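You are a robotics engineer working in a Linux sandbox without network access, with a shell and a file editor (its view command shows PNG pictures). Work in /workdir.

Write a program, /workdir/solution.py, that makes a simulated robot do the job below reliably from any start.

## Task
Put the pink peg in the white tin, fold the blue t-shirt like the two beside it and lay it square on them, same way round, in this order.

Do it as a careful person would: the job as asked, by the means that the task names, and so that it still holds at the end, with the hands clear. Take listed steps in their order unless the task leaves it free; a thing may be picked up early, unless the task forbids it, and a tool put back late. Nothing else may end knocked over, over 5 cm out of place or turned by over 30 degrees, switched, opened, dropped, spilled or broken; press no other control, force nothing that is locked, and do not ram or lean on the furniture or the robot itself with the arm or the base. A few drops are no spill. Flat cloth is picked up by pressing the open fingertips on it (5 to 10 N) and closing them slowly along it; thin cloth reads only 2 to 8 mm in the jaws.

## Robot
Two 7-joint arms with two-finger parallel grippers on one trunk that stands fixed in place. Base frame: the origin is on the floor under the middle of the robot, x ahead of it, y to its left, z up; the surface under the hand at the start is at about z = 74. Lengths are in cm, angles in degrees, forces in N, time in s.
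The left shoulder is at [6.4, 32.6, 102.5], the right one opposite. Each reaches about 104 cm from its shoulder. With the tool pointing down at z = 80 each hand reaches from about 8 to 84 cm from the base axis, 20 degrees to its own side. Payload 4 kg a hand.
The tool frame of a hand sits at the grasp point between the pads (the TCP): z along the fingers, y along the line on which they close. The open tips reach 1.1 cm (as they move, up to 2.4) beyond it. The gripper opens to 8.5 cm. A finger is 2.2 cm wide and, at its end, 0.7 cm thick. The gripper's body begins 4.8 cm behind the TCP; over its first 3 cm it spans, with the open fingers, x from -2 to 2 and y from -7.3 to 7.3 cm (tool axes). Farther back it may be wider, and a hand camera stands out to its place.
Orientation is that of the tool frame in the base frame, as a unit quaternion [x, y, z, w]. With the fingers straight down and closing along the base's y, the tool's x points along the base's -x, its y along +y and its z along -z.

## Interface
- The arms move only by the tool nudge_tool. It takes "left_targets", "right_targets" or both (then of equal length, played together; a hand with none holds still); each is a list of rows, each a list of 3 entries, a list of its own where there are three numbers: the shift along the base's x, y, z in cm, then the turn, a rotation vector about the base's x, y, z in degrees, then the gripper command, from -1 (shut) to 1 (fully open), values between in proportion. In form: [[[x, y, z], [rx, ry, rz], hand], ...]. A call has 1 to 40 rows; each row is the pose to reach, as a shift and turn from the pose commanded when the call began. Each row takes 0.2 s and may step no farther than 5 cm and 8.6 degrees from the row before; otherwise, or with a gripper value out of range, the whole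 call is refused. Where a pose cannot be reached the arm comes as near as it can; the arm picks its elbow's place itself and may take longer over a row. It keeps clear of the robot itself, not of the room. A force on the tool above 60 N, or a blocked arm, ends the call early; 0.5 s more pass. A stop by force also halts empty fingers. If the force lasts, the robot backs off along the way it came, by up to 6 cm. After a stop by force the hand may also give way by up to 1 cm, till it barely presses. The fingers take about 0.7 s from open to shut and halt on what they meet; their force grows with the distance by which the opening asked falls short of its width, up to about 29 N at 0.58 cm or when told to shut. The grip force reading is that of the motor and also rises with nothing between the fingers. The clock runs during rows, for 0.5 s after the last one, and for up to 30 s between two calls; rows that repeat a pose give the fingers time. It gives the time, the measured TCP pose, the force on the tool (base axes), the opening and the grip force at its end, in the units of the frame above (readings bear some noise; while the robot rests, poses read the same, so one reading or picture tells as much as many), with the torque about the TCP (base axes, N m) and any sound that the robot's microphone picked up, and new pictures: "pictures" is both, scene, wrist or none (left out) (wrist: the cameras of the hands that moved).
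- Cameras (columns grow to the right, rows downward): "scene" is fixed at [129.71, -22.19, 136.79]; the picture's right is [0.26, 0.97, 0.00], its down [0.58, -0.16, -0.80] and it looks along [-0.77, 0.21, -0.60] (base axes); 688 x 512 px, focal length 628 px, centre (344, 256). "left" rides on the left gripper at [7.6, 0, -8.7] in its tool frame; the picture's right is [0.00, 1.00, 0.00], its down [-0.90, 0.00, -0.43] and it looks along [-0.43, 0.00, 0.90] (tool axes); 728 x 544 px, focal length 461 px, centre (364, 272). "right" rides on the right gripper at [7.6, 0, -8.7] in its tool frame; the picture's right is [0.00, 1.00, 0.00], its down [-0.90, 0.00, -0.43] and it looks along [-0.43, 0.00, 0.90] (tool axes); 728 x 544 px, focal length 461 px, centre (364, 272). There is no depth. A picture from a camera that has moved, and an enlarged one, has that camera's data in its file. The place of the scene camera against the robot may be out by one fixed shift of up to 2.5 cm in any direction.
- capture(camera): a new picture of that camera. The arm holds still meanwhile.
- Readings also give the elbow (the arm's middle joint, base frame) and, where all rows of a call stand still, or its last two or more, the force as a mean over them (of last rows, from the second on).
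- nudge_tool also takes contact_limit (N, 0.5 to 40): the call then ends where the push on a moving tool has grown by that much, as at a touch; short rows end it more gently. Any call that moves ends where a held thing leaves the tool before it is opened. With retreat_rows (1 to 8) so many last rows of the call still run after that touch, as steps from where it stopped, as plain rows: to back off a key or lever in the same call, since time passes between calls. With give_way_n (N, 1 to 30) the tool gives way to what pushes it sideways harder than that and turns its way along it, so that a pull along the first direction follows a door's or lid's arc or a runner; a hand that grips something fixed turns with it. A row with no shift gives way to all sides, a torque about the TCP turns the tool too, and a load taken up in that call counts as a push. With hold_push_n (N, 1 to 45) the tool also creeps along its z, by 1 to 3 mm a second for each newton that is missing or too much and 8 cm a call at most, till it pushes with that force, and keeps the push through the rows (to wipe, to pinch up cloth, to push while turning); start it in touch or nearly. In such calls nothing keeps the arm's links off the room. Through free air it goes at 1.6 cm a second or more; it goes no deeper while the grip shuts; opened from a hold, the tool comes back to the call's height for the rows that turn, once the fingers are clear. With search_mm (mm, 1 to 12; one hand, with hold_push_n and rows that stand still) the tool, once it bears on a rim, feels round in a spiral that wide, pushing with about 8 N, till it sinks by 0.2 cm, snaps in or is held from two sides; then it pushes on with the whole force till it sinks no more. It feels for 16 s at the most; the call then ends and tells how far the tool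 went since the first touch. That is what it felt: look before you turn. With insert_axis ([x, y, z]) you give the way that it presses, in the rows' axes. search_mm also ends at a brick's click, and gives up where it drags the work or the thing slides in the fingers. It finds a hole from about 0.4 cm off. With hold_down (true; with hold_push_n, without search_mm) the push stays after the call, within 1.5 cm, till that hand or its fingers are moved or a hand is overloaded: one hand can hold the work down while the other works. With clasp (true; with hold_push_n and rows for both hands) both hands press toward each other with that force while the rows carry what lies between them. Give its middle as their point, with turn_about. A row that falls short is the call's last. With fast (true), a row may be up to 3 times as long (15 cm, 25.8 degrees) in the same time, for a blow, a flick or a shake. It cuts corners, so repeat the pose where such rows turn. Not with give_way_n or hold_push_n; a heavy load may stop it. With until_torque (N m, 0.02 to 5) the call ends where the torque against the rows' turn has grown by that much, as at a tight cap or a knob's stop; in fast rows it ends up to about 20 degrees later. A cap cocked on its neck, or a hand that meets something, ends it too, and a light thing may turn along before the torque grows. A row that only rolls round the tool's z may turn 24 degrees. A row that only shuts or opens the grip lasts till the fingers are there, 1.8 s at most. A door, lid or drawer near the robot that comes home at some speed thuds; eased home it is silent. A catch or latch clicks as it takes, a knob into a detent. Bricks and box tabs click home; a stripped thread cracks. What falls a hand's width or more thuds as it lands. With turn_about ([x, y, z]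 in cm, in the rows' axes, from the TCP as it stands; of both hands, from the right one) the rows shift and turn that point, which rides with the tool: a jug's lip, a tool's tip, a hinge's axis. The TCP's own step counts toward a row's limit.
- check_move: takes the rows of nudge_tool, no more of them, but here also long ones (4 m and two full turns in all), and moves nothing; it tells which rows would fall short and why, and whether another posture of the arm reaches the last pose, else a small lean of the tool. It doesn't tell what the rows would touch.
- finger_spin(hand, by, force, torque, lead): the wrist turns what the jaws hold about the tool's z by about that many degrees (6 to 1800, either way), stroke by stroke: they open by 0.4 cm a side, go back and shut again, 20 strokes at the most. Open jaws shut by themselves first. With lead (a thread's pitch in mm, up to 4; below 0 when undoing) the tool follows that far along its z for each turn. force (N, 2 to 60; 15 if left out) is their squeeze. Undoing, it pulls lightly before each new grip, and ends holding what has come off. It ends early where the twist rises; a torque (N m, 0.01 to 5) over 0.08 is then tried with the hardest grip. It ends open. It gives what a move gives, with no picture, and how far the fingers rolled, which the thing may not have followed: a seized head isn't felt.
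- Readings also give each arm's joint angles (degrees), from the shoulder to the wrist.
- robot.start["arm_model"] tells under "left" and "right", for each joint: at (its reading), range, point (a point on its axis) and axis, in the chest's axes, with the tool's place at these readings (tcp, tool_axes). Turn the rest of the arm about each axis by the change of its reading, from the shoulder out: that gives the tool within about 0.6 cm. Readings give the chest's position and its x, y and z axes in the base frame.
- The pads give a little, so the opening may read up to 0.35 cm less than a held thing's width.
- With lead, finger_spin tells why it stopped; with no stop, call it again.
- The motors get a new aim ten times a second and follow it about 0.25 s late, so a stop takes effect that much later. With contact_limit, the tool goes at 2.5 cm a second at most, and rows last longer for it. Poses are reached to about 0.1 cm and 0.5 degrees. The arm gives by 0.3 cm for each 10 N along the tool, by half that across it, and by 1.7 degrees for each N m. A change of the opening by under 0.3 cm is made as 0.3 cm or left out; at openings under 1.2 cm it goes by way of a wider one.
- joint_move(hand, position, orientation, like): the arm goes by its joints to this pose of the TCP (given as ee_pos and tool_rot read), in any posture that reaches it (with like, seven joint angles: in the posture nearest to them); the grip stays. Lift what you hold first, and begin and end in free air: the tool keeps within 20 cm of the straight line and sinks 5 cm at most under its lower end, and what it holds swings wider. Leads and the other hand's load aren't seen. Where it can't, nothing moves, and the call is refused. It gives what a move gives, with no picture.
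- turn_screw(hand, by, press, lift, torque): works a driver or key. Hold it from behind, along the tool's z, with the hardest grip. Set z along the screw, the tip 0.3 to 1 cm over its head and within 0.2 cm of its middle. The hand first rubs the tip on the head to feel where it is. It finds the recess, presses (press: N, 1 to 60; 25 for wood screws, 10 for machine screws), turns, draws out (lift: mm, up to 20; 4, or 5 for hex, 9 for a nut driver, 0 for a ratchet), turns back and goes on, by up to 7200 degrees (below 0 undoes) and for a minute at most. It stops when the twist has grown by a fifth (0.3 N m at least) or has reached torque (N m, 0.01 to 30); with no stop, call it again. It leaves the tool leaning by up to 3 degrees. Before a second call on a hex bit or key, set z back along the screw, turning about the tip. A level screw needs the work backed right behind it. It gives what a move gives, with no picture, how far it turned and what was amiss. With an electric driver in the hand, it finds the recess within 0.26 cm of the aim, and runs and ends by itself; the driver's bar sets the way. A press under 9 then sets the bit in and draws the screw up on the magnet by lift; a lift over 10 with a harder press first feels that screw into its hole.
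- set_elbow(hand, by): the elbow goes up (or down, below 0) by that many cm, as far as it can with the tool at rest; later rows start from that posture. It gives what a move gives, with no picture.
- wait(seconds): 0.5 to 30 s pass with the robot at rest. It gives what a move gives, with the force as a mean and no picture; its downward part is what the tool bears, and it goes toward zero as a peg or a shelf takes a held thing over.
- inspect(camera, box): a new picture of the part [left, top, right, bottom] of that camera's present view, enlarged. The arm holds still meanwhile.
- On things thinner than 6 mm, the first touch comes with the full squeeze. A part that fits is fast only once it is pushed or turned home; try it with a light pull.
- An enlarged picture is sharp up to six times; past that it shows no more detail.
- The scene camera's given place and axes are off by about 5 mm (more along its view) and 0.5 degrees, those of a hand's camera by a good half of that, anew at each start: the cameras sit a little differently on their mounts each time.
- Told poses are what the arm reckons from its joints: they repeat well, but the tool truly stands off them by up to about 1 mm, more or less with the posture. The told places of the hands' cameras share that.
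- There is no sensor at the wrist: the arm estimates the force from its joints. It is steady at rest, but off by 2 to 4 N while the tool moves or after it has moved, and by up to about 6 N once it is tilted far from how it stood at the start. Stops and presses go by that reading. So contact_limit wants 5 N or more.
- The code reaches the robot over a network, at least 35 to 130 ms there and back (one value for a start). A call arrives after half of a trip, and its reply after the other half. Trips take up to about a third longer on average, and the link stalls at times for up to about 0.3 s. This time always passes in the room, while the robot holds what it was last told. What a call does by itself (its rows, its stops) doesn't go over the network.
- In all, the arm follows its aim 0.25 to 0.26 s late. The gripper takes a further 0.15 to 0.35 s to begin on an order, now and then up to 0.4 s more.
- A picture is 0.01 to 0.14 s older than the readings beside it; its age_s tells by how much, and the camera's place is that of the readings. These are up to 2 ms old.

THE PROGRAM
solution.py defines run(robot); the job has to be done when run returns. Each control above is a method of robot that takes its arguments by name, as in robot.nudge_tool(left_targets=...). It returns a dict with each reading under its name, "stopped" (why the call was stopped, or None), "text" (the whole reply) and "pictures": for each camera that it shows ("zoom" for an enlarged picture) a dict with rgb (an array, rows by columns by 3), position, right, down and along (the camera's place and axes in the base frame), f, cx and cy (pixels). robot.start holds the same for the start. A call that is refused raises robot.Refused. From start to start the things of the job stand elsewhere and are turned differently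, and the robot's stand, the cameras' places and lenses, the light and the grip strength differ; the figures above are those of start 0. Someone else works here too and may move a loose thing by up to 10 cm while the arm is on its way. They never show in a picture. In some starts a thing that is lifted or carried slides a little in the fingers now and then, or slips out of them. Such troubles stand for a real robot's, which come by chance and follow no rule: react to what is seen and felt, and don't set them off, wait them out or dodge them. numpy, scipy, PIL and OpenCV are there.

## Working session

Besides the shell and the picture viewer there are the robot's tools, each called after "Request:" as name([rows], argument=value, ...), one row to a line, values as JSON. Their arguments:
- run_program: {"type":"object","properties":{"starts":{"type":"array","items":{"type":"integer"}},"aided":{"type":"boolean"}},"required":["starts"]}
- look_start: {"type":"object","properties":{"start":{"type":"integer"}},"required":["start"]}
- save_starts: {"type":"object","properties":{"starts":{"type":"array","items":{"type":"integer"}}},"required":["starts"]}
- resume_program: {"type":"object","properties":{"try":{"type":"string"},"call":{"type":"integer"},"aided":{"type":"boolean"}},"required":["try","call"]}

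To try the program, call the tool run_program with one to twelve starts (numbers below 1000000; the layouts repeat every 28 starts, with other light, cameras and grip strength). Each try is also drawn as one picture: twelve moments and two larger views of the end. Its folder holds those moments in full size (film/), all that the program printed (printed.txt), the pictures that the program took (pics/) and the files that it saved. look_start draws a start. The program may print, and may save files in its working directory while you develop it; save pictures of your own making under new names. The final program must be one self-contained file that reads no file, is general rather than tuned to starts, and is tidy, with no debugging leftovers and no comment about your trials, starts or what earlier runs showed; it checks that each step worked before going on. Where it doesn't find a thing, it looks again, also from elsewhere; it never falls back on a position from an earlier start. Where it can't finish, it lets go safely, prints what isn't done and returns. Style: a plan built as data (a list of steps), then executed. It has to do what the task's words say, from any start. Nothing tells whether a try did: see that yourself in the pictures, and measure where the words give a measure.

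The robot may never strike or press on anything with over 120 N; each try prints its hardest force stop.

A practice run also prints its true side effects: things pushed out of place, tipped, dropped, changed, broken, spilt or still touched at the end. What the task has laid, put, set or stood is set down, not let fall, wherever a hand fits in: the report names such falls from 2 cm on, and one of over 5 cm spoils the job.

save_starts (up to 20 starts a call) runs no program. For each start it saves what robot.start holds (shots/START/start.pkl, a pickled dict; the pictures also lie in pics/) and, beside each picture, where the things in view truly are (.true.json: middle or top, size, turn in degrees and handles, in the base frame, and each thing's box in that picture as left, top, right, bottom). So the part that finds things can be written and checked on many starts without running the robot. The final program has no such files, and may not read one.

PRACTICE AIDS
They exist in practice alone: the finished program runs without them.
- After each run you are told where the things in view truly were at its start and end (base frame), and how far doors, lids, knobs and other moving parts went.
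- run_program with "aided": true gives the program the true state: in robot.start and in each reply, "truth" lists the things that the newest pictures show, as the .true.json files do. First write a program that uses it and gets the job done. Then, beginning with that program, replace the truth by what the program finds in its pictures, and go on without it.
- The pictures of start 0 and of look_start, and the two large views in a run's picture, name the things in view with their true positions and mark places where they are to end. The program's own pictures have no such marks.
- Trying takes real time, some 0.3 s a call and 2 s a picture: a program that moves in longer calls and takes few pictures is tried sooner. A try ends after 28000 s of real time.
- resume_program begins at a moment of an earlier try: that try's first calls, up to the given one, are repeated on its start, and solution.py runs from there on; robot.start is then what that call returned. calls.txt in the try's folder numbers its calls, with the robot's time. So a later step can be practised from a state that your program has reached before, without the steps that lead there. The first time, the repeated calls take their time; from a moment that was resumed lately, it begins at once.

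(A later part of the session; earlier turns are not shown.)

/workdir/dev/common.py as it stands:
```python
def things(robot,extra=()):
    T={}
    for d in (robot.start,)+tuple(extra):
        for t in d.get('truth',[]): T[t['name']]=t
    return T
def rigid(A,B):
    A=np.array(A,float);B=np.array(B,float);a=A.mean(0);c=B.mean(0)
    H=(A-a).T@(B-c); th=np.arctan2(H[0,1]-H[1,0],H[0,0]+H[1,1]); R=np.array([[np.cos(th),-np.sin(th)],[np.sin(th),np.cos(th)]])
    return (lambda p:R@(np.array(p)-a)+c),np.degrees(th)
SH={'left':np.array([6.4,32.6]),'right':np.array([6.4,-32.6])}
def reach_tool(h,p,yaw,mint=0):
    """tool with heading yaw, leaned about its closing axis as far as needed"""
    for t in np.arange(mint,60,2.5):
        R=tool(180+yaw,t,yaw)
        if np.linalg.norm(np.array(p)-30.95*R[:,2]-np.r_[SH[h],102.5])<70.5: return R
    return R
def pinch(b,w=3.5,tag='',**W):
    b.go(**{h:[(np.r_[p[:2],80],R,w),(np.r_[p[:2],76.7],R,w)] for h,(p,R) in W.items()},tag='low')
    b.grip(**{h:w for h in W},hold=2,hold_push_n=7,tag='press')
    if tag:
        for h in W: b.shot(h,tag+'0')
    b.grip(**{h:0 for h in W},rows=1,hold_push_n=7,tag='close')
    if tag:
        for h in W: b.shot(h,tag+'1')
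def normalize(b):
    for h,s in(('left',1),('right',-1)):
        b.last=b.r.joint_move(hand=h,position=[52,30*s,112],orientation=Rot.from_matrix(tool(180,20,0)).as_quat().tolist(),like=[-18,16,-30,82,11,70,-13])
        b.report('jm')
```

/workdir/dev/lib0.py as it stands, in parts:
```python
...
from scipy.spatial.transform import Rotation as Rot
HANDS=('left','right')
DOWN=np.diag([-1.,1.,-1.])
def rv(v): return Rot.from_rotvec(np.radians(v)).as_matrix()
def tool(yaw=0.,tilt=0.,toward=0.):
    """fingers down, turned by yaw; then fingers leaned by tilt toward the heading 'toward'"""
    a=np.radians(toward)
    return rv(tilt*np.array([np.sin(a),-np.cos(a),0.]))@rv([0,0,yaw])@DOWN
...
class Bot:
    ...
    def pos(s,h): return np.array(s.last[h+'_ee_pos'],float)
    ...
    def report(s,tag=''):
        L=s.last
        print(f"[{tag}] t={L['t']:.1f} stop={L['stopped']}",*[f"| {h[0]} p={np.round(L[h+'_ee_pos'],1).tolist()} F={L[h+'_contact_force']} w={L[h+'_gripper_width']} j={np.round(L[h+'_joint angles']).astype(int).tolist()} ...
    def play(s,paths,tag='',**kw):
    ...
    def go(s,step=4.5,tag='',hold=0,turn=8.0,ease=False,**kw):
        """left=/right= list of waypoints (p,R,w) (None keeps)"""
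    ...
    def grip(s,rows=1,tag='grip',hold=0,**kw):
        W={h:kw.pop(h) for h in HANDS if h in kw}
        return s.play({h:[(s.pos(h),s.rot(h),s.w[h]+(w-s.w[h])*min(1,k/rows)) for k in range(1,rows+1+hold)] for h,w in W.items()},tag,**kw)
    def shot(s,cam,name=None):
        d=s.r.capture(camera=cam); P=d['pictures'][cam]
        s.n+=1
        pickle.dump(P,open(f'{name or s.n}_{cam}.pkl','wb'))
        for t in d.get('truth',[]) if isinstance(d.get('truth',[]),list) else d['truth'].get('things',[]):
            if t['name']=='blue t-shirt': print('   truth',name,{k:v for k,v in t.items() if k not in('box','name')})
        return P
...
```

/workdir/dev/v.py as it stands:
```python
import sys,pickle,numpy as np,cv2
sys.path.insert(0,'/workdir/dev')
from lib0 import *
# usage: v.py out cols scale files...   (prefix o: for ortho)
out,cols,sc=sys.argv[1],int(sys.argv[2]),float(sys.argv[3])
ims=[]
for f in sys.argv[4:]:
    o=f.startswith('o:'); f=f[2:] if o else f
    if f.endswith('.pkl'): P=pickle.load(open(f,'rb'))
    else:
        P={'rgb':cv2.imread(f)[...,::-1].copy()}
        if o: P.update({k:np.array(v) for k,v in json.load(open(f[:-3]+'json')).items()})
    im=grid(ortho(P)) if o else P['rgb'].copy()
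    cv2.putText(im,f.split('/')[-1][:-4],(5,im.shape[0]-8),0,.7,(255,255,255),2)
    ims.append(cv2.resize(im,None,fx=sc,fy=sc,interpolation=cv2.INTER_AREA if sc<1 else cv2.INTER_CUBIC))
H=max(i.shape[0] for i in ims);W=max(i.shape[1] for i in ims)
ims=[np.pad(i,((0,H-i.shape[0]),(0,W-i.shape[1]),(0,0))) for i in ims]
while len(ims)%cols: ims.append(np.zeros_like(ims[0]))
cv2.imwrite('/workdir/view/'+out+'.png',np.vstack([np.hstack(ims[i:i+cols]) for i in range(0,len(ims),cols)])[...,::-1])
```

Request:
run_program(starts=[14,2,22], aided=true)

```text
start 14: the program ran to its end; ended at 45 s after 23 calls; force stops 0; side effects: none; picture: runs/005_start14/film.png
truly, at the start (base frame, cm): pink peg middle [45.7, 21.8, 74.7], turned 33.0 degrees; pelota tin top [72.2, -34.5, 74.4], turned -90.0 degrees; blue t-shirt middle [64.6, 3.8, 75.0], its own corners (two of the hem, then the upper outer ends) [[56.2, 15.9, 74.2], [48.2, -5.3, 74.2], [73.1, -18.1, 74.3], [62.9, 21.9, 74.1]], the middle of its top edge [80.9, 7.3, 74.2], 58% lying open; folded red t-shirt middle [48.9, -30.5, 77.1], turned -89.0 degrees; folded yellow t-shirt middle [49.9, -30.1, 75.0], turned -91.0 degrees; white tin middle [72.2, -34.5, 75.5], turned -90.0 degrees
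truly, at the end (base frame, cm): pink peg middle [46.0, 22.0, 74.7], turned 32.0 degrees; pelota tin top [72.2, -34.5, 74.4], turned -90.0 degrees; blue t-shirt middle [52.3, 7.6, 74.7], its own corners (two of the hem, then the upper outer ends) [[73.0, 24.5, 74.2], [73.5, -7.8, 74.2], [47.8, -5.6, 75.2], [47.4, 20.2, 75.9]], the middle of its top edge [42.3, 6.9, 75.3], 78% lying open; folded red t-shirt middle [48.9, -30.5, 77.1], turned -89.0 degrees; folded yellow t-shirt middle [49.9, -30.1, 75.0], turned -91.0 degrees; white tin middle [72.2, -34.5, 75.5], turned -90.0 degrees
7, -1.4, 0.7] w=0.4 j=[15, 22, -2, 85, 79, 16, -84] | r p=[79.1, -4.9, 121.5] F=[0.5, 2.4, 1.6] w=0.35 j=[37, 31, 8, 71, 64, 29, -76]
   truth h {'centre': [80.7, 7.5, 103.7], 'corners': [[76.6, 21.9, 81.2], [78.6, -8.1, 81.3], [87.8, -7.0, 111.3], [88.2, 22.2, 110.1]], 'top_z': 123.9, 'own_corners': [[77.3, 22.8, 81.1], [79.7, -8.6, 81.3], [87.8, -7.0, 111.3], [88.1, 22.3, 111.4]], 'lies_open': 0.14, 'neck': [83.3, 7.3, 122.1]}
   truth h {'centre': [80.7, 7.5, 103.7], 'corners': [[76.7, 21.9, 81.1], [78.6, -8.2, 81.3], [87.8, -7.0, 111.2], [88.3, 21.9, 110.1]], 'top_z': 123.8, 'own_corners': [[77.5, 22.7, 81.1], [79.7, -8.7, 81.3], [87.8, -7.0, 111.2], [88.1, 22.0, 111.3]], 'lies_open': 0.14, 'neck': [83.4, 7.3, 122.0]}
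[lay] t=39.3 stop=None | l p=[39.2, 19.8, 77.5] F=[-1.7, -1.5, 2.9] w=0.4 j=[17, 35, -18, 140, 118, 23, -147] | r p=[39.2, -4.8, 77.5] F=[2.2, 1.8, 0.6] w=0.35 j=[54, 37, 4, 123, 62, 15, -110]
   truth i {'centre': [52.3, 7.6, 74.7], 'corners': [[37.7, 20.7, 74.7], [38.7, -6.5, 74.7], [73.5, -7.8, 74.2], [73.0, 24.5, 74.2]], 'top_z': 78.6, 'own_corners': [[73.0, 24.5, 74.2], [73.5, -7.8, 74.2], [47.9, -4.9, 76.0], [47.1, 19.8, 76.5]], 'lies_open': 0.76, 'neck': [42.5, 7.3, 76.2]}
   truth i {'centre': [52.3, 7.6, 74.7], 'corners': [[37.7, 20.8, 74.7], [38.7, -6.5, 74.8], [73.5, -7.8, 74.2], [73.0, 24.5, 74.2]], 'top_z': 78.6, 'own_corners': [[73.0, 24.5, 74.2], [73.5, -7.8, 74.2], [47.9, -4.9, 76.0], [47.1, 19.8, 76.5]], 'lies_open': 0.76, 'neck': [42.5, 7.3, 76.2]}
[open] t=40.6 stop=None | l p=[39.2, 19.9, 77.5] F=[-1.7, -0.8, 1.0] w=4.0 j=[16, 35, -18, 140, 118, 23, -147] | r p=[39.2, -4.9, 77.6] F=[1.1, 0.7, -0.2] w=3.95 j=[54, 37, 3, 123, 61, 16, -110]
[away] t=44.8 stop=None | l p=[57.2, 7.5, 121.9] F=[-1.9, -0.4, -0.2] w=8.53 j=[12, 24, -43, 56, 37, 86, -45] | r p=[50.0, -30.0, 105.0] F=[0.0, 1.1, 0.3] w=3.95 j=[-6, 6, -13, 104, 4, 51, -8]
   truth j {'centre': [52.3, 7.6, 74.7], 'corners': [[38.8, 21.7, 75.8], [38.4, -7.3, 75.5], [73.5, -7.8, 74.2], [73.0, 24.5, 74.2]], 'top_z': 78.9, 'own_corners': [[73.0, 24.5, 74.2], [73.5, -7.8, 74.2], [47.8, -5.6, 75.2], [47.4, 20.2, 75.9]], 'lies_open': 0.78, 'neck': [42.3, 6.9, 75.3]}
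   truth j {'centre': [52.3, 7.6, 74.7], 'corners': [[38.8, 21.7, 75.8], [38.4, -7.3, 75.5], [73.5, -7.8, 74.2], [73.0, 24.5, 74.2]], 'top_z': 78.9, 'own_corners': [[73.0, 24.5, 74.2], [73.5, -7.8, 74.2], [47.8, -5.6, 75.2], [47.4, 20.2, 75.9]], 'lies_open': 0.78, 'neck': [42.3, 6.9, 75.3]}
1798225624.5035107

start 2: the program ran to its end; ended at 44 s after 23 calls; force stops 0; side effects: none; picture: runs/005_start2/film.png
truly, at the start (base frame, cm): pink peg middle [65.0, 33.4, 74.7], turned -32.0 degrees; pelota tin top [77.2, -29.5, 74.4], turned -90.0 degrees; blue t-shirt middle [68.9, 7.6, 75.0], its own corners (two of the hem, then the upper outer ends) [[61.0, 20.1, 74.2], [52.1, -0.8, 74.2], [76.5, -14.5, 74.3], [67.9, 25.8, 74.1]], the middle of its top edge [85.3, 10.4, 74.2], 58% lying open; folded red t-shirt middle [55.6, -27.5, 77.1], turned -86.0 degrees; folded yellow t-shirt middle [56.8, -26.8, 75.0], turned -88.0 degrees; white tin middle [77.2, -29.5, 75.5], turned -90.0 degrees; wing nut middle [48.5, 51.3, 75.2], turned -90.0 degrees; wing nut middle [54.0, 51.3, 75.2], turned -90.0 degrees; buffer middle [42.9, 51.7, 74.6], turned -90.0 degrees; wing nut middle [59.5, 51.3, 75.2], turned -90.0 degrees; buffer middle [37.7, 51.7, 74.6], turned -90.0 degrees
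truly, at the end (base frame, cm): pink peg middle [65.0, 33.4, 74.7], turned -32.0 degrees; pelota tin top [77.2, -29.5, 74.4], turned -90.0 degrees; blue t-shirt middle [57.1, 10.5, 74.6], its own corners (two of the hem, then the upper outer ends) [[78.5, 24.6, 74.2], [78.8, -5.6, 74.3], [53.6, -3.1, 75.3], [52.3, 23.8, 75.2]], the middle of its top edge [47.5, 9.6, 74.6], 78% lying open; folded red t-shirt middle [55.6, -27.5, 77.1], turned -86.0 degrees; folded yellow t-shirt middle [56.8, -26.8, 75.0], turned -88.0 degrees; white tin middle [77.2, -29.5, 75.5], turned -90.0 degrees
.6] w=0.32 j=[11, 28, -2, 76, 63, 14, -66] | r p=[84.1, -1.8, 121.4] F=[-0.9, 1.4, -1.0] w=0.27 j=[33, 40, 1, 55, 60, 35, -68]
   truth h {'centre': [85.3, 10.7, 103.5], 'corners': [[81.4, 25.5, 81.4], [82.9, -4.2, 80.8], [91.3, -3.2, 108.7], [92.1, 24.9, 110.8]], 'top_z': 123.9, 'own_corners': [[81.4, 25.5, 81.4], [83.9, -4.6, 80.7], [91.3, -3.2, 108.7], [92.1, 24.9, 110.8]], 'lies_open': 0.14, 'neck': [88.1, 10.2, 121.9]}
   truth h {'centre': [85.5, 10.7, 103.5], 'corners': [[82.5, 26.0, 81.4], [83.0, -4.3, 80.8], [91.3, -3.4, 108.8], [92.1, 24.7, 110.8]], 'top_z': 123.8, 'own_corners': [[82.5, 26.0, 81.4], [84.1, -4.7, 80.7], [91.3, -3.4, 108.8], [92.1, 24.7, 110.8]], 'lies_open': 0.13, 'neck': [88.1, 10.2, 121.9]}
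[lay] t=36.8 stop=None | l p=[44.2, 22.8, 77.5] F=[1.3, 0.0, 0.4] w=0.32 j=[45, 37, 34, 136, 59, -15, -81] | r p=[44.2, -1.8, 77.5] F=[-1.2, 2.2, 1.5] w=0.27 j=[46, 40, -4, 112, 54, 22, -98]
   truth i {'centre': [57.2, 10.5, 74.6], 'corners': [[42.6, 23.7, 74.9], [43.1, -3.1, 74.1], [78.8, -5.6, 74.3], [78.4, 24.8, 75.2]], 'top_z': 78.3, 'own_corners': [[78.5, 24.6, 74.2], [78.8, -5.6, 74.3], [53.5, -3.1, 75.5], [52.8, 23.2, 75.5]], 'lies_open': 0.77, 'neck': [47.5, 10.3, 75.7]}
   truth i {'centre': [57.2, 10.5, 74.6], 'corners': [[42.6, 23.7, 74.9], [43.1, -3.1, 74.1], [78.8, -5.6, 74.3], [78.4, 24.8, 75.2]], 'top_z': 78.3, 'own_corners': [[78.5, 24.6, 74.2], [78.8, -5.6, 74.3], [53.5, -3.1, 75.5], [52.8, 23.2, 75.5]], 'lies_open': 0.77, 'neck': [47.5, 10.3, 75.7]}
[open] t=38.5 stop=None | l p=[44.2, 22.8, 77.5] F=[-0.3, -0.3, 0.9] w=4.0 j=[45, 37, 34, 136, 59, -15, -81] | r p=[44.2, -1.8, 77.5] F=[-1.2, 0.3, 0.2] w=4.08 j=[45, 40, -4, 112, 54, 22, -98]
[away] t=43.2 stop=None | l p=[62.1, 10.4, 122.0] F=[0.8, -0.3, 0.3] w=8.48 j=[13, 27, -32, 49, 31, 85, -36] | r p=[50.0, -29.9, 105.0] F=[-2.4, 0.3, 1.8] w=4.08 j=[-12, 6, -18, 103, 5, 51, -9]
   truth j {'centre': [57.1, 10.5, 74.6], 'corners': [[44.4, 26.1, 76.3], [44.1, -4.4, 75.4], [78.8, -5.6, 74.3], [78.4, 24.8, 75.2]], 'top_z': 78.9, 'own_corners': [[78.5, 24.6, 74.2], [78.8, -5.6, 74.3], [53.6, -3.1, 75.3], [52.3, 23.8, 75.2]], 'lies_open': 0.78, 'neck': [47.5, 9.6, 74.6]}
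   truth j {'centre': [57.1, 10.5, 74.6], 'corners': [[44.4, 26.1, 76.3], [44.1, -4.4, 75.4], [78.8, -5.6, 74.3], [78.4, 24.8, 75.2]], 'top_z': 78.9, 'own_corners': [[78.5, 24.6, 74.2], [78.8, -5.6, 74.3], [53.6, -3.1, 75.3], [52.3, 23.8, 75.2]], 'lies_open': 0.78, 'neck': [47.5, 9.6, 74.6]}
1798225601.2529418

start 22: the program ran to its end; ended at 47 s after 23 calls; force stops 0; side effects: none; picture: runs/005_start22/film.png
truly, at the start (base frame, cm): pink peg middle [57.7, 34.3, 74.7], turned 83.0 degrees; pelota tin top [67.2, -24.5, 74.4], turned -90.0 degrees; blue t-shirt middle [48.8, 12.8, 75.0], its own corners (two of the hem, then the upper outer ends) [[39.7, 24.3, 74.2], [33.1, 2.7, 74.2], [58.7, -8.4, 74.3], [46.0, 30.7, 74.1]], the middle of its top edge [64.9, 17.3, 74.2], 58% lying open; folded red t-shirt middle [46.7, -27.9, 77.1], turned -91.0 degrees; folded yellow t-shirt middle [47.7, -27.7, 75.0], turned -94.0 degrees; white tin middle [67.2, -24.5, 75.5], turned -90.0 degrees; wing nut middle [49.5, 56.3, 75.2], turned -90.0 degrees; wing nut middle [44.0, 56.3, 75.2], turned -90.0 degrees; wing nut middle [38.5, 56.3, 75.2], turned -90.0 degrees; buffer middle [32.9, 56.7, 74.6], turned -90.0 degrees
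truly, at the end (base frame, cm): pink peg middle [57.7, 34.3, 74.7], turned 83.0 degrees; pelota tin top [67.2, -24.5, 74.4], turned -90.0 degrees; blue t-shirt middle [50.7, 10.0, 74.7], its own corners (two of the hem, then the upper outer ends) [[70.6, 25.4, 74.2], [70.5, -6.3, 75.2], [45.8, -6.3, 76.0], [46.8, 23.6, 75.3]], the middle of its top edge [41.7, 9.4, 74.6], 75% lying open; folded red t-shirt middle [46.7, -27.9, 77.1], turned -91.0 degrees; folded yellow t-shirt middle [47.7, -27.7, 75.0], turned -94.0 degrees; white tin middle [67.2, -24.5, 75.5], turned -90.0 degrees
8] w=0.38 j=[8, 15, -9, 95, 92, 17, -96] | r p=[74.1, -2.2, 121.4] F=[-2.5, 3.4, 0.6] w=0.29 j=[40, 27, 3, 77, 74, 36, -86]
   truth h {'centre': [75.8, 10.2, 103.9], 'corners': [[72.2, 25.7, 81.4], [72.5, -4.9, 81.5], [80.4, -9.2, 111.2], [82.9, 24.7, 110.2]], 'top_z': 124.4, 'own_corners': [[72.2, 25.7, 81.4], [73.7, -5.2, 81.3], [80.4, -9.0, 112.4], [82.6, 24.6, 111.2]], 'lies_open': 0.15, 'neck': [78.4, 9.7, 122.6]}
   truth h {'centre': [75.7, 10.1, 103.9], 'corners': [[72.3, 25.8, 81.4], [72.6, -5.0, 81.5], [80.1, -9.2, 111.1], [82.8, 24.5, 110.1]], 'top_z': 124.3, 'own_corners': [[72.3, 25.8, 81.4], [73.8, -5.3, 81.3], [80.1, -9.1, 112.4], [82.5, 24.5, 111.2]], 'lies_open': 0.15, 'neck': [78.4, 9.7, 122.6]}
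[lay] t=40.8 stop=None | l p=[38.8, 22.4, 80.2] F=[-1.3, -1.6, 0.3] w=0.38 j=[-2, 34, -40, 145, 115, 35, -141] | r p=[37.1, -2.1, 79.3] F=[-1.3, 1.0, 1.0] w=0.29 j=[55, 36, -5, 122, 66, 25, -120]
   truth i {'centre': [50.7, 10.0, 74.9], 'corners': [[36.6, -3.4, 75.9], [70.5, -6.3, 75.2], [70.6, 25.4, 74.2], [37.6, 23.6, 76.3]], 'top_z': 79.7, 'own_corners': [[70.6, 25.4, 74.2], [70.5, -6.3, 75.2], [45.6, -6.1, 76.3], [46.9, 23.6, 75.3]], 'lies_open': 0.74, 'neck': [41.8, 9.6, 78.1]}
   truth i {'centre': [50.7, 10.0, 74.9], 'corners': [[36.6, -3.4, 75.9], [70.5, -6.3, 75.2], [70.6, 25.4, 74.2], [37.6, 23.6, 76.3]], 'top_z': 79.7, 'own_corners': [[70.6, 25.4, 74.2], [70.5, -6.3, 75.2], [45.6, -6.1, 76.3], [46.9, 23.6, 75.3]], 'lies_open': 0.74, 'neck': [41.8, 9.6, 78.1]}
[open] t=42.4 stop=None | l p=[38.8, 22.4, 80.2] F=[-1.1, -0.9, 0.4] w=4.0 j=[-2, 34, -39, 145, 115, 35, -141] | r p=[37.2, -2.2, 79.3] F=[-1.9, 0.3, 0.5] w=4.0 j=[54, 36, -5, 122, 66, 24, -120]
[away] t=46.8 stop=None | l p=[52.2, 10.1, 122.0] F=[-0.8, -2.1, -0.8] w=8.51 j=[-6, 22, -67, 67, 43, 87, -53] | r p=[50.0, -29.9, 105.0] F=[-1.7, 1.3, 1.4] w=4.0 j=[-7, 6, -13, 103, 4, 51, -8]
   truth j {'centre': [50.7, 10.0, 74.7], 'corners': [[37.4, 23.5, 75.6], [36.2, -3.3, 76.0], [70.5, -6.3, 75.2], [70.6, 25.4, 74.2]], 'top_z': 78.6, 'own_corners': [[70.6, 25.4, 74.2], [70.5, -6.3, 75.2], [45.8, -6.3, 76.0], [46.8, 23.6, 75.3]], 'lies_open': 0.75, 'neck': [41.7, 9.4, 74.6]}
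   truth j {'centre': [50.7, 10.0, 74.7], 'corners': [[37.4, 23.5, 75.6], [36.2, -3.3, 76.0], [70.5, -6.3, 75.2], [70.6, 25.4, 74.2]], 'top_z': 78.6, 'own_corners': [[70.6, 25.4, 74.2], [70.5, -6.3, 75.2], [45.8, -6.3, 76.0], [46.8, 23.6, 75.3]], 'lies_open': 0.75, 'neck': [41.7, 9.4, 74.6]}
1798225626.7482557
```

```bash
cd /workdir; ls runs; ls -l --time-style=full-iso runs/*/a_left.pkl runs/*/j_left.pkl | awk '{print $7,$9}'
```

```text
003_start14
004_start14
005_start14
005_start2
005_start22
18:54:29.943975095 runs/004_start14/a_left.pkl
19:04:34.290650703 runs/005_start14/a_left.pkl
19:07:03.697844247 runs/005_start14/j_left.pkl
19:04:34.053041747 runs/005_start2/a_left.pkl
19:06:39.895119536 runs/005_start2/j_left.pkl
19:04:32.517047649 runs/005_start22/a_left.pkl
19:07:05.672984960 runs/005_start22/j_left.pkl
```

```bash
cd /workdir/runs; python3 ../dev/v.py a 3 0.7 005_start14/h_scene.pkl 005_start14/h_left.pkl 005_start14/i_scene.pkl o:005_start14/j_left.pkl o:005_start2/j_left.pkl o:005_start22/j_left.pkl 005_start14/p0_left.pkl 005_start14/p1_left.pkl 005_start14/j_scene.pkl; cat 005_start14/calls.txt | tr '\n' ';'
```

```text
1 8.3 s joint_move;2 16.6 s joint_move;3 18.3 s nudge_tool;4 18.4 s capture;5 18.5 s capture;6 21.2 s nudge_tool;7 23.1 s nudge_tool;8 24.3 s nudge_tool;9 24.4 s capture;10 24.4 s capture;11 30.0 s nudge_tool;12 30.1 s capture;13 30.2 s capture;14 34.6 s nudge_tool;15 34.6 s capture;16 34.7 s capture;17 39.3 s nudge_tool;18 39.3 s capture;19 39.4 s capture;20 40.6 s nudge_tool;21 44.8 s nudge_tool;22 44.9 s capture;23 44.9 s capture;
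```

View /workdir/view/a.png

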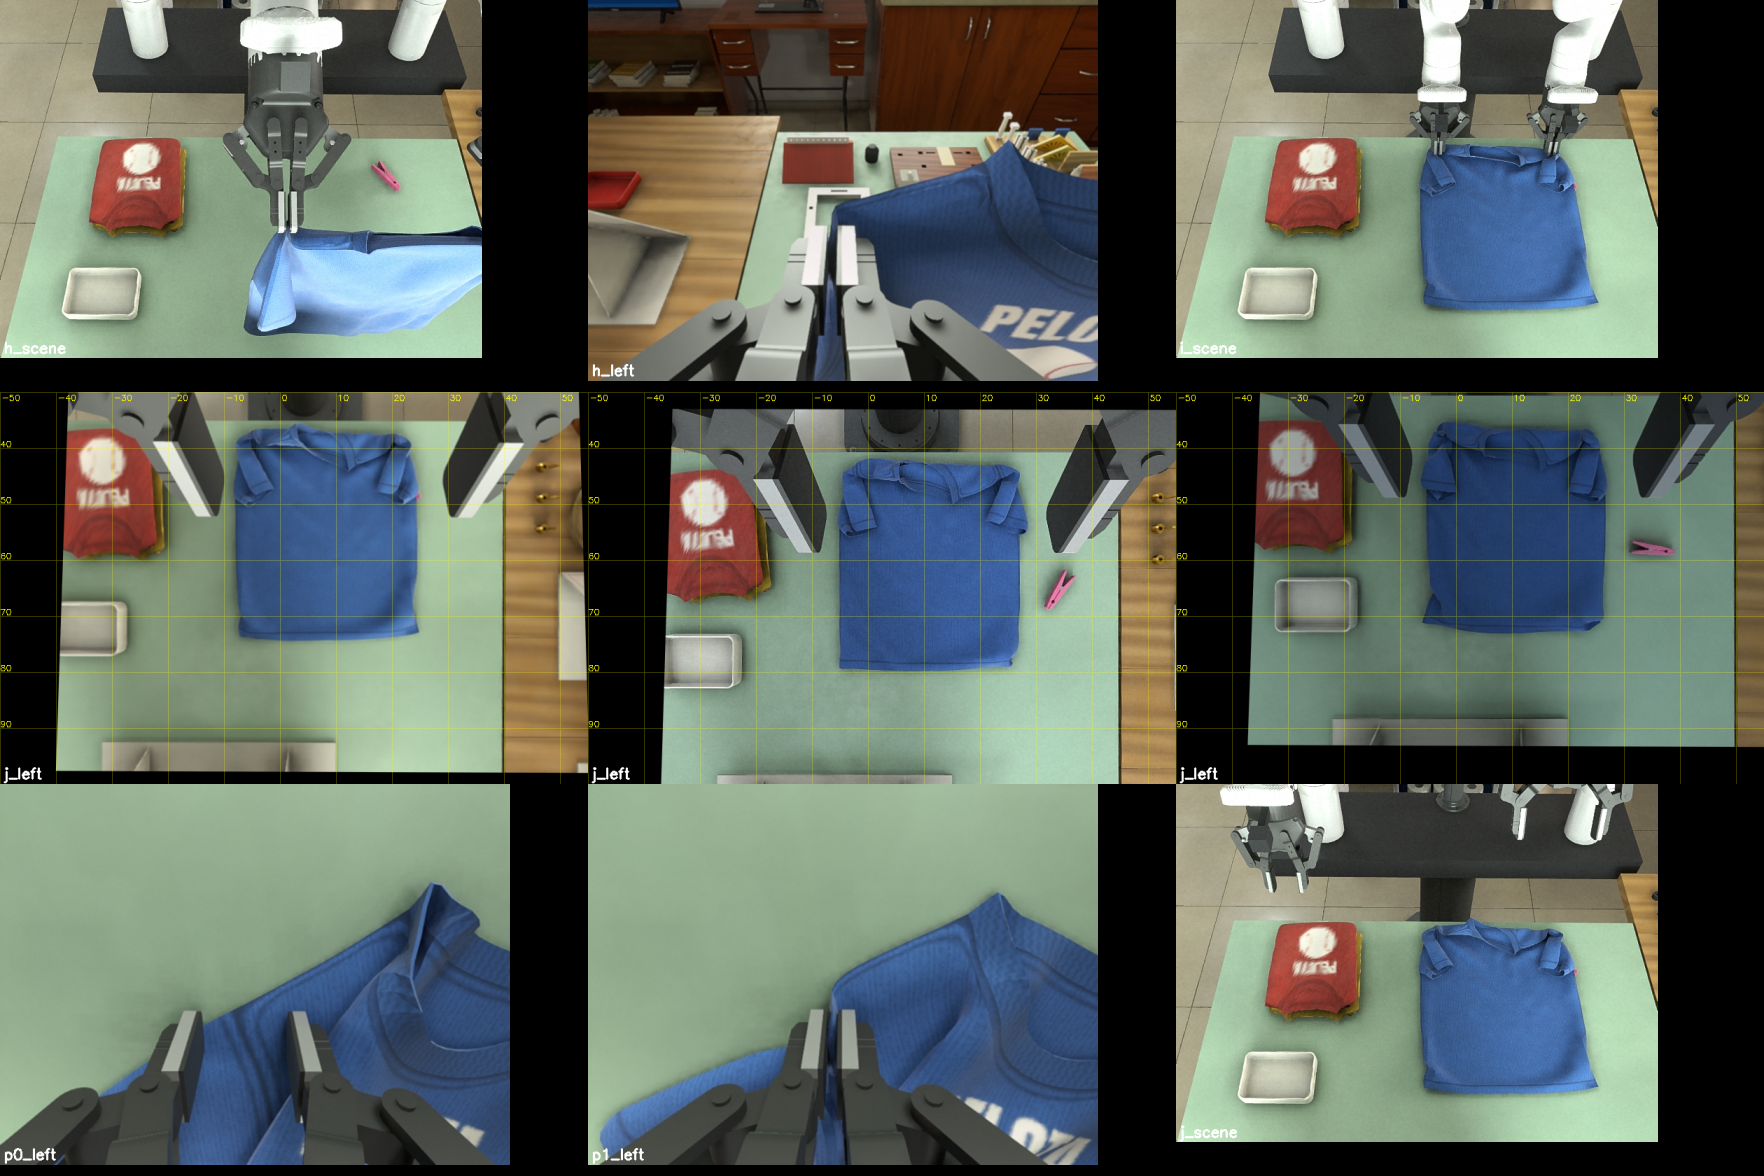

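```bash
cd /workdir; python3 - <<'E'
s=open('dev/lib0.py').read()
s=s.replace("HANDS=('left','right')","HANDS=('left','right')\ndef log(*a):\n    with open('log.txt','a') as f: print(*a,file=f)")
s=s.replace('print(f"[{tag}]','log(f"[{tag}]').replace("print('   truth'","log('   truth'")
open('dev/lib0.py','w').write(s)
E
cat >> dev/common.py <<'E'
def dirv(a): return np.array([np.cos(np.radians(a)),np.sin(np.radians(a))])
def radial(h,p):
    d=np.array(p[:2])-SH[h]; return np.degrees(np.arctan2(d[1],d[0]))
def lean(h,p,yaw,mint=0,toward=None):
    """heading yaw; leaned away from the shoulder as far as reach needs"""
    toward=radial(h,p) if toward is None else toward
    for t in np.arange(mint,85,2.5):
        R=tool(180+yaw,t,toward)
        W=np.array(p)-30.95*R[:,2]-np.r_[SH[h],102.5]
        d=np.linalg.norm(W)
        if d<70:
            el=np.degrees(np.arcsin(W[2]/d))-np.degrees(np.arccos((d*d+31.4**2-42.1**2)/(2*d*31.4)))
            if el+90-t<108: return R
    return R
E
cat > dev/e3.py <<'E'
def run(robot):
    b=Bot(robot); T=things(robot)
    normalize(b)
    oc=np.array(T['blue t-shirt']['own_corners'])[:,:2]
    f,th=rigid([[56.2,15.9],[48.2,-5.3],[73.1,-18.1],[62.9,21.9]],oc)
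    py=T['folded red t-shirt']['centre'][1]; xe=(T.get('white tin',{}).get('centre') or T['pelota tin']['top'])[0]-37
    c=T['blue t-shirt']['centre']
    b.go(left=([c[0]-8,c[1]+3,120],tool(180,28,0)),right=([55,py,108],tool(180,20,0)),tag='look')
    b.shot('left','a'); b.shot('right','a')
    pl=np.r_[oc[2]+1.8*dirv(th+107),76.4]; pr=np.r_[oc[1]+1.8*dirv(th+34),76.4]
    yl=radial('left',pl)-10; yr=th-11
    Rl=reach_tool('left',pl,yl,10); Rr=reach_tool('right',pr,yr,0)
    b.go(left=(pl+[0,0,10],Rl,3.5),right=(pr+[0,0,10],Rr,3.5),tag='above')
    pinch(b,left=(pl,Rl),right=(pr,Rr),tag='p')
    phi=100; C=np.array([max(57,xe+20),max(py+36,6)]); U=dirv(phi); V=dirv(phi-90)
    log('frame',C,phi)
    def P(u,v,z): return np.r_[C+(u-21.6)*U+v*V,z]
    def pair(vl,zl,vr,zr,tl=0,tr=0,du=0):
        a=P(33.9-du,vl,zl+2.3); c=P(1.2+du,vr,zr+2.3)
        return dict(left=(a,lean('left',a,25,tl)),right=(c,lean('right',c,45,tr)))
    def seq(*L): return {h:[l[h] for l in L] for h in HANDS}
    a=np.r_[(pl[:2]+P(33.9,18,0)[:2])/2,104]; c=np.r_[a[:2]-31*dirv(40),96]
    b.go(left=(pl+[-1,2,10],),right=(pr+[0,0,6],),tag='lift0')
    b.go(**seq(dict(left=(a,lean('left',a,0,30)),right=(c,lean('right',c,15,15))),pair(24,125,24,116,50,40,0.5)),hold=3,tag='lift')
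    b.shot('scene','h'); b.shot('left','h')
    b.go(**seq(pair(24,120,24,111,50,40,0.5),pair(16,114,16,105,45,35,0.5),pair(-12,88,-11,79,10,5),pair(-22.5,78,-14.3,75.5)),step=3.5,tag='lay')
    b.shot('scene','i')
    L=[]
    for a in np.radians([30,60,90,120,150,180]):
        L.append(pair(-9+-13.3*np.cos(a),74.8+12.3*np.sin(a),-9-4.6*np.cos(a),75+4.0*np.sin(a)))
    b.go(**seq(*L),step=3.5,tag='fold')
    b.shot('scene','j')
    b.grip(left=4,right=4,tag='open')
    b.go(left=[(b.pos('left')+[0,0,8],),([C[0]-8,C[1],122],tool(180,28,0),8.5)],right=[(b.pos('right')+[0,0,8],),([50,-30,105],tool(180,20,0))],tag='away')
    b.shot('left','k'); b.shot('scene','k')
E
cat dev/lib0.py dev/common.py dev/e3.py > solution.py
```

```text
(no output)
```

Request:
run_program(starts=[14,25,15], aided=true)

```text
start 14: the program ran to its end; ended at 50 s after 25 calls; force stops 0; side effects: none; picture: runs/006_start14/film.png
truly, at the start (base frame, cm): pink peg middle [45.7, 21.8, 74.7], turned 33.0 degrees; pelota tin top [72.2, -34.5, 74.4], turned -90.0 degrees; blue t-shirt middle [64.6, 3.8, 75.0], its own corners (two of the hem, then the upper outer ends) [[56.2, 15.9, 74.2], [48.2, -5.3, 74.2], [73.1, -18.1, 74.3], [62.9, 21.9, 74.1]], the middle of its top edge [80.9, 7.3, 74.2], 58% lying open; folded red t-shirt middle [48.9, -30.5, 77.1], turned -89.0 degrees; folded yellow t-shirt middle [49.9, -30.1, 75.0], turned -91.0 degrees; white tin middle [72.2, -34.5, 75.5], turned -90.0 degrees
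truly, at the end (base frame, cm): pink peg middle [45.7, 21.8, 74.7], turned 33.0 degrees; pelota tin top [72.2, -34.5, 74.4], turned -90.0 degrees; blue t-shirt middle [57.7, 6.9, 74.6], its own corners (two of the hem, then the upper outer ends) [[74.5, -12.5, 74.2], [57.4, -16.2, 74.7], [59.5, 18.4, 74.5], [74.8, 20.8, 74.1]], the middle of its top edge [49.5, 25.3, 75.2], 71% lying open; folded red t-shirt middle [48.9, -30.5, 77.1], turned -89.0 degrees; folded yellow t-shirt middle [49.9, -30.1, 75.0], turned -91.0 degrees; white tin middle [72.2, -34.5, 75.5], turned -90.0 degrees

start 25: the program ran to its end; ended at 44 s after 25 calls; force stops 0; side effects: none; picture: runs/006_start25/film.png
truly, at the start (base frame, cm): pink peg middle [47.6, 28.5, 74.7], turned -136.0 degrees; pelota tin top [77.2, -34.5, 74.4], turned -90.0 degrees; blue t-shirt middle [68.6, 1.8, 75.0], its own corners (two of the hem, then the upper outer ends) [[60.2, 13.9, 74.2], [52.2, -7.3, 74.2], [77.1, -20.0, 74.3], [66.9, 19.9, 74.1]], the middle of its top edge [84.9, 5.3, 74.2], 58% lying open; folded red t-shirt middle [55.6, -32.6, 77.1], turned -86.0 degrees; folded yellow t-shirt middle [56.8, -32.0, 75.0], turned -89.0 degrees; wing nut middle [48.5, 46.3, 75.2], turned -90.0 degrees; wing nut middle [54.0, 46.3, 75.2], turned -90.0 degrees; buffer middle [42.9, 46.7, 74.6], turned -90.0 degrees; wing nut middle [59.5, 46.3, 75.2], turned -90.0 degrees; buffer middle [37.7, 46.7, 74.6], turned -90.0 degrees; buffer middle [32.5, 46.7, 74.6], turned -90.0 degrees; white tin middle [77.2, -34.5, 75.5], turned -90.0 degrees
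truly, at the end (base frame, cm): pink peg middle [47.6, 28.5, 74.7], turned -136.0 degrees; pelota tin top [77.2, -34.5, 74.4], turned -90.0 degrees; blue t-shirt middle [60.8, 7.1, 74.6], its own corners (two of the hem, then the upper outer ends) [[76.7, -11.6, 75.2], [59.1, -15.8, 75.5], [63.2, 18.2, 74.5], [76.2, 19.8, 74.1]], the middle of its top edge [51.8, 25.0, 74.2], 68% lying open; folded red t-shirt middle [55.6, -32.6, 77.1], turned -86.0 degrees; folded yellow t-shirt middle [56.8, -32.0, 75.0], turned -89.0 degrees; white tin middle [77.2, -34.5, 75.5], turned -90.0 degrees

start 15: the program ran to its end; ended at 52 s after 25 calls; force stops 0; side effects: none; picture: runs/006_start15/film.png
truly, at the start (base frame, cm): pink peg middle [58.0, 41.5, 74.7], turned 139.0 degrees; pelota tin top [72.2, -19.5, 74.4], turned -90.0 degrees; blue t-shirt middle [58.6, 22.8, 75.1], its own corners (two of the hem, then the upper outer ends) [[52.4, 36.1, 74.2], [40.9, 16.7, 74.2], [63.3, -0.2, 74.3], [60.0, 40.5, 76.0]], the middle of its top edge [75.4, 23.4, 74.2], 58% lying open; folded red t-shirt middle [49.9, -18.4, 77.1], turned -94.0 degrees; folded yellow t-shirt middle [50.9, -18.4, 75.0], turned -96.0 degrees; white tin middle [72.2, -19.5, 75.5], turned -90.0 degrees; wing nut middle [43.5, 61.3, 75.2], turned -90.0 degrees; wing nut middle [49.0, 61.3, 75.2], turned -90.0 degrees; wing nut middle [54.5, 61.3, 75.2], turned -90.0 degrees; buffer middle [37.9, 61.7, 74.6], turned -90.0 degrees
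truly, at the end (base frame, cm): pink peg middle [58.0, 41.5, 74.7], turned 139.0 degrees; pelota tin top [72.2, -19.5, 74.4], turned -90.0 degrees; blue t-shirt middle [57.8, 19.1, 74.6], its own corners (two of the hem, then the upper outer ends) [[74.1, 0.9, 74.2], [57.5, -4.4, 75.3], [60.0, 29.8, 74.5], [75.0, 33.4, 74.2]], the middle of its top edge [49.1, 37.1, 74.2], 69% lying open; folded red t-shirt middle [49.9, -18.4, 77.1], turned -94.0 degrees; folded yellow t-shirt middle [50.9, -18.4, 75.0], turned -96.0 degrees; white tin middle [72.2, -19.5, 75.5], turned -90.0 degrees
```

```bash
cd /workdir/runs; python3 ../dev/v.py a 4 0.62 $(for s in 14 25 15; do echo 006_start$s/h_scene.pkl 006_start$s/i_scene.pkl 006_start$s/j_scene.pkl o:006_start$s/k_left.pkl; done) 006_start25/p0_left.pkl 006_start25/p1_left.pkl 006_start25/p0_right.pkl 006_start25/p1_right.pkl; grep -E '^\[(close|lift|lay|fold)|frame' 006_start25/log.txt
```

```text
[close] t=25.7 stop=None | l p=[76.6, -18.6, 76.8] F=[-1.5, 0.8, 7.2] w=0.36 j=[25, 81, -43, 30, 43, 44, 1] | r p=[53.9, -6.1, 76.6] F=[0.7, 0.2, 7.2] w=0.23 j=[17, 52, -22, 84, 24, 47, -58]
frame [60.2  6. ] 100
[lift0] t=27.1 stop=None | l p=[75.4, -16.2, 85.6] F=[-1.0, -1.3, -2.4] w=0.32 j=[22, 71, -43, 38, 41, 48, -1] | r p=[53.5, -6.5, 81.9] F=[-0.5, -1.3, -1.3] w=0.23 j=[16, 47, -23, 83, 21, 54, -56]
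[lift] t=31.4 stop=None | l p=[81.9, 21.7, 127.4] F=[-2.1, -0.6, -2.4] w=0.32 j=[-3, 36, -34, 38, 29, 60, -44] | r p=[87.2, -9.4, 118.4] F=[-0.4, -4.0, -2.0] w=0.23 j=[5, 47, -38, 38, 40, 49, 14]
[lay] t=36.4 stop=None | l p=[35.9, 14.2, 80.3] F=[0.2, -0.9, 0.6] w=0.32 j=[12, 33, -27, 122, 29, 31, -86] | r p=[49.6, -16.6, 77.8] F=[0.8, 0.2, 0.4] w=0.23 j=[0, 47, -33, 101, 36, 43, -6]
[fold] t=39.5 stop=None | l p=[62.4, 18.9, 77.2] F=[0.8, -0.1, 1.6] w=0.32 j=[0, 57, -28, 74, 28, 56, -58] | r p=[59.5, -14.9, 77.3] F=[-1.3, -0.6, 3.5] w=0.23 j=[1, 57, -34, 79, 34, 55, 2]
```

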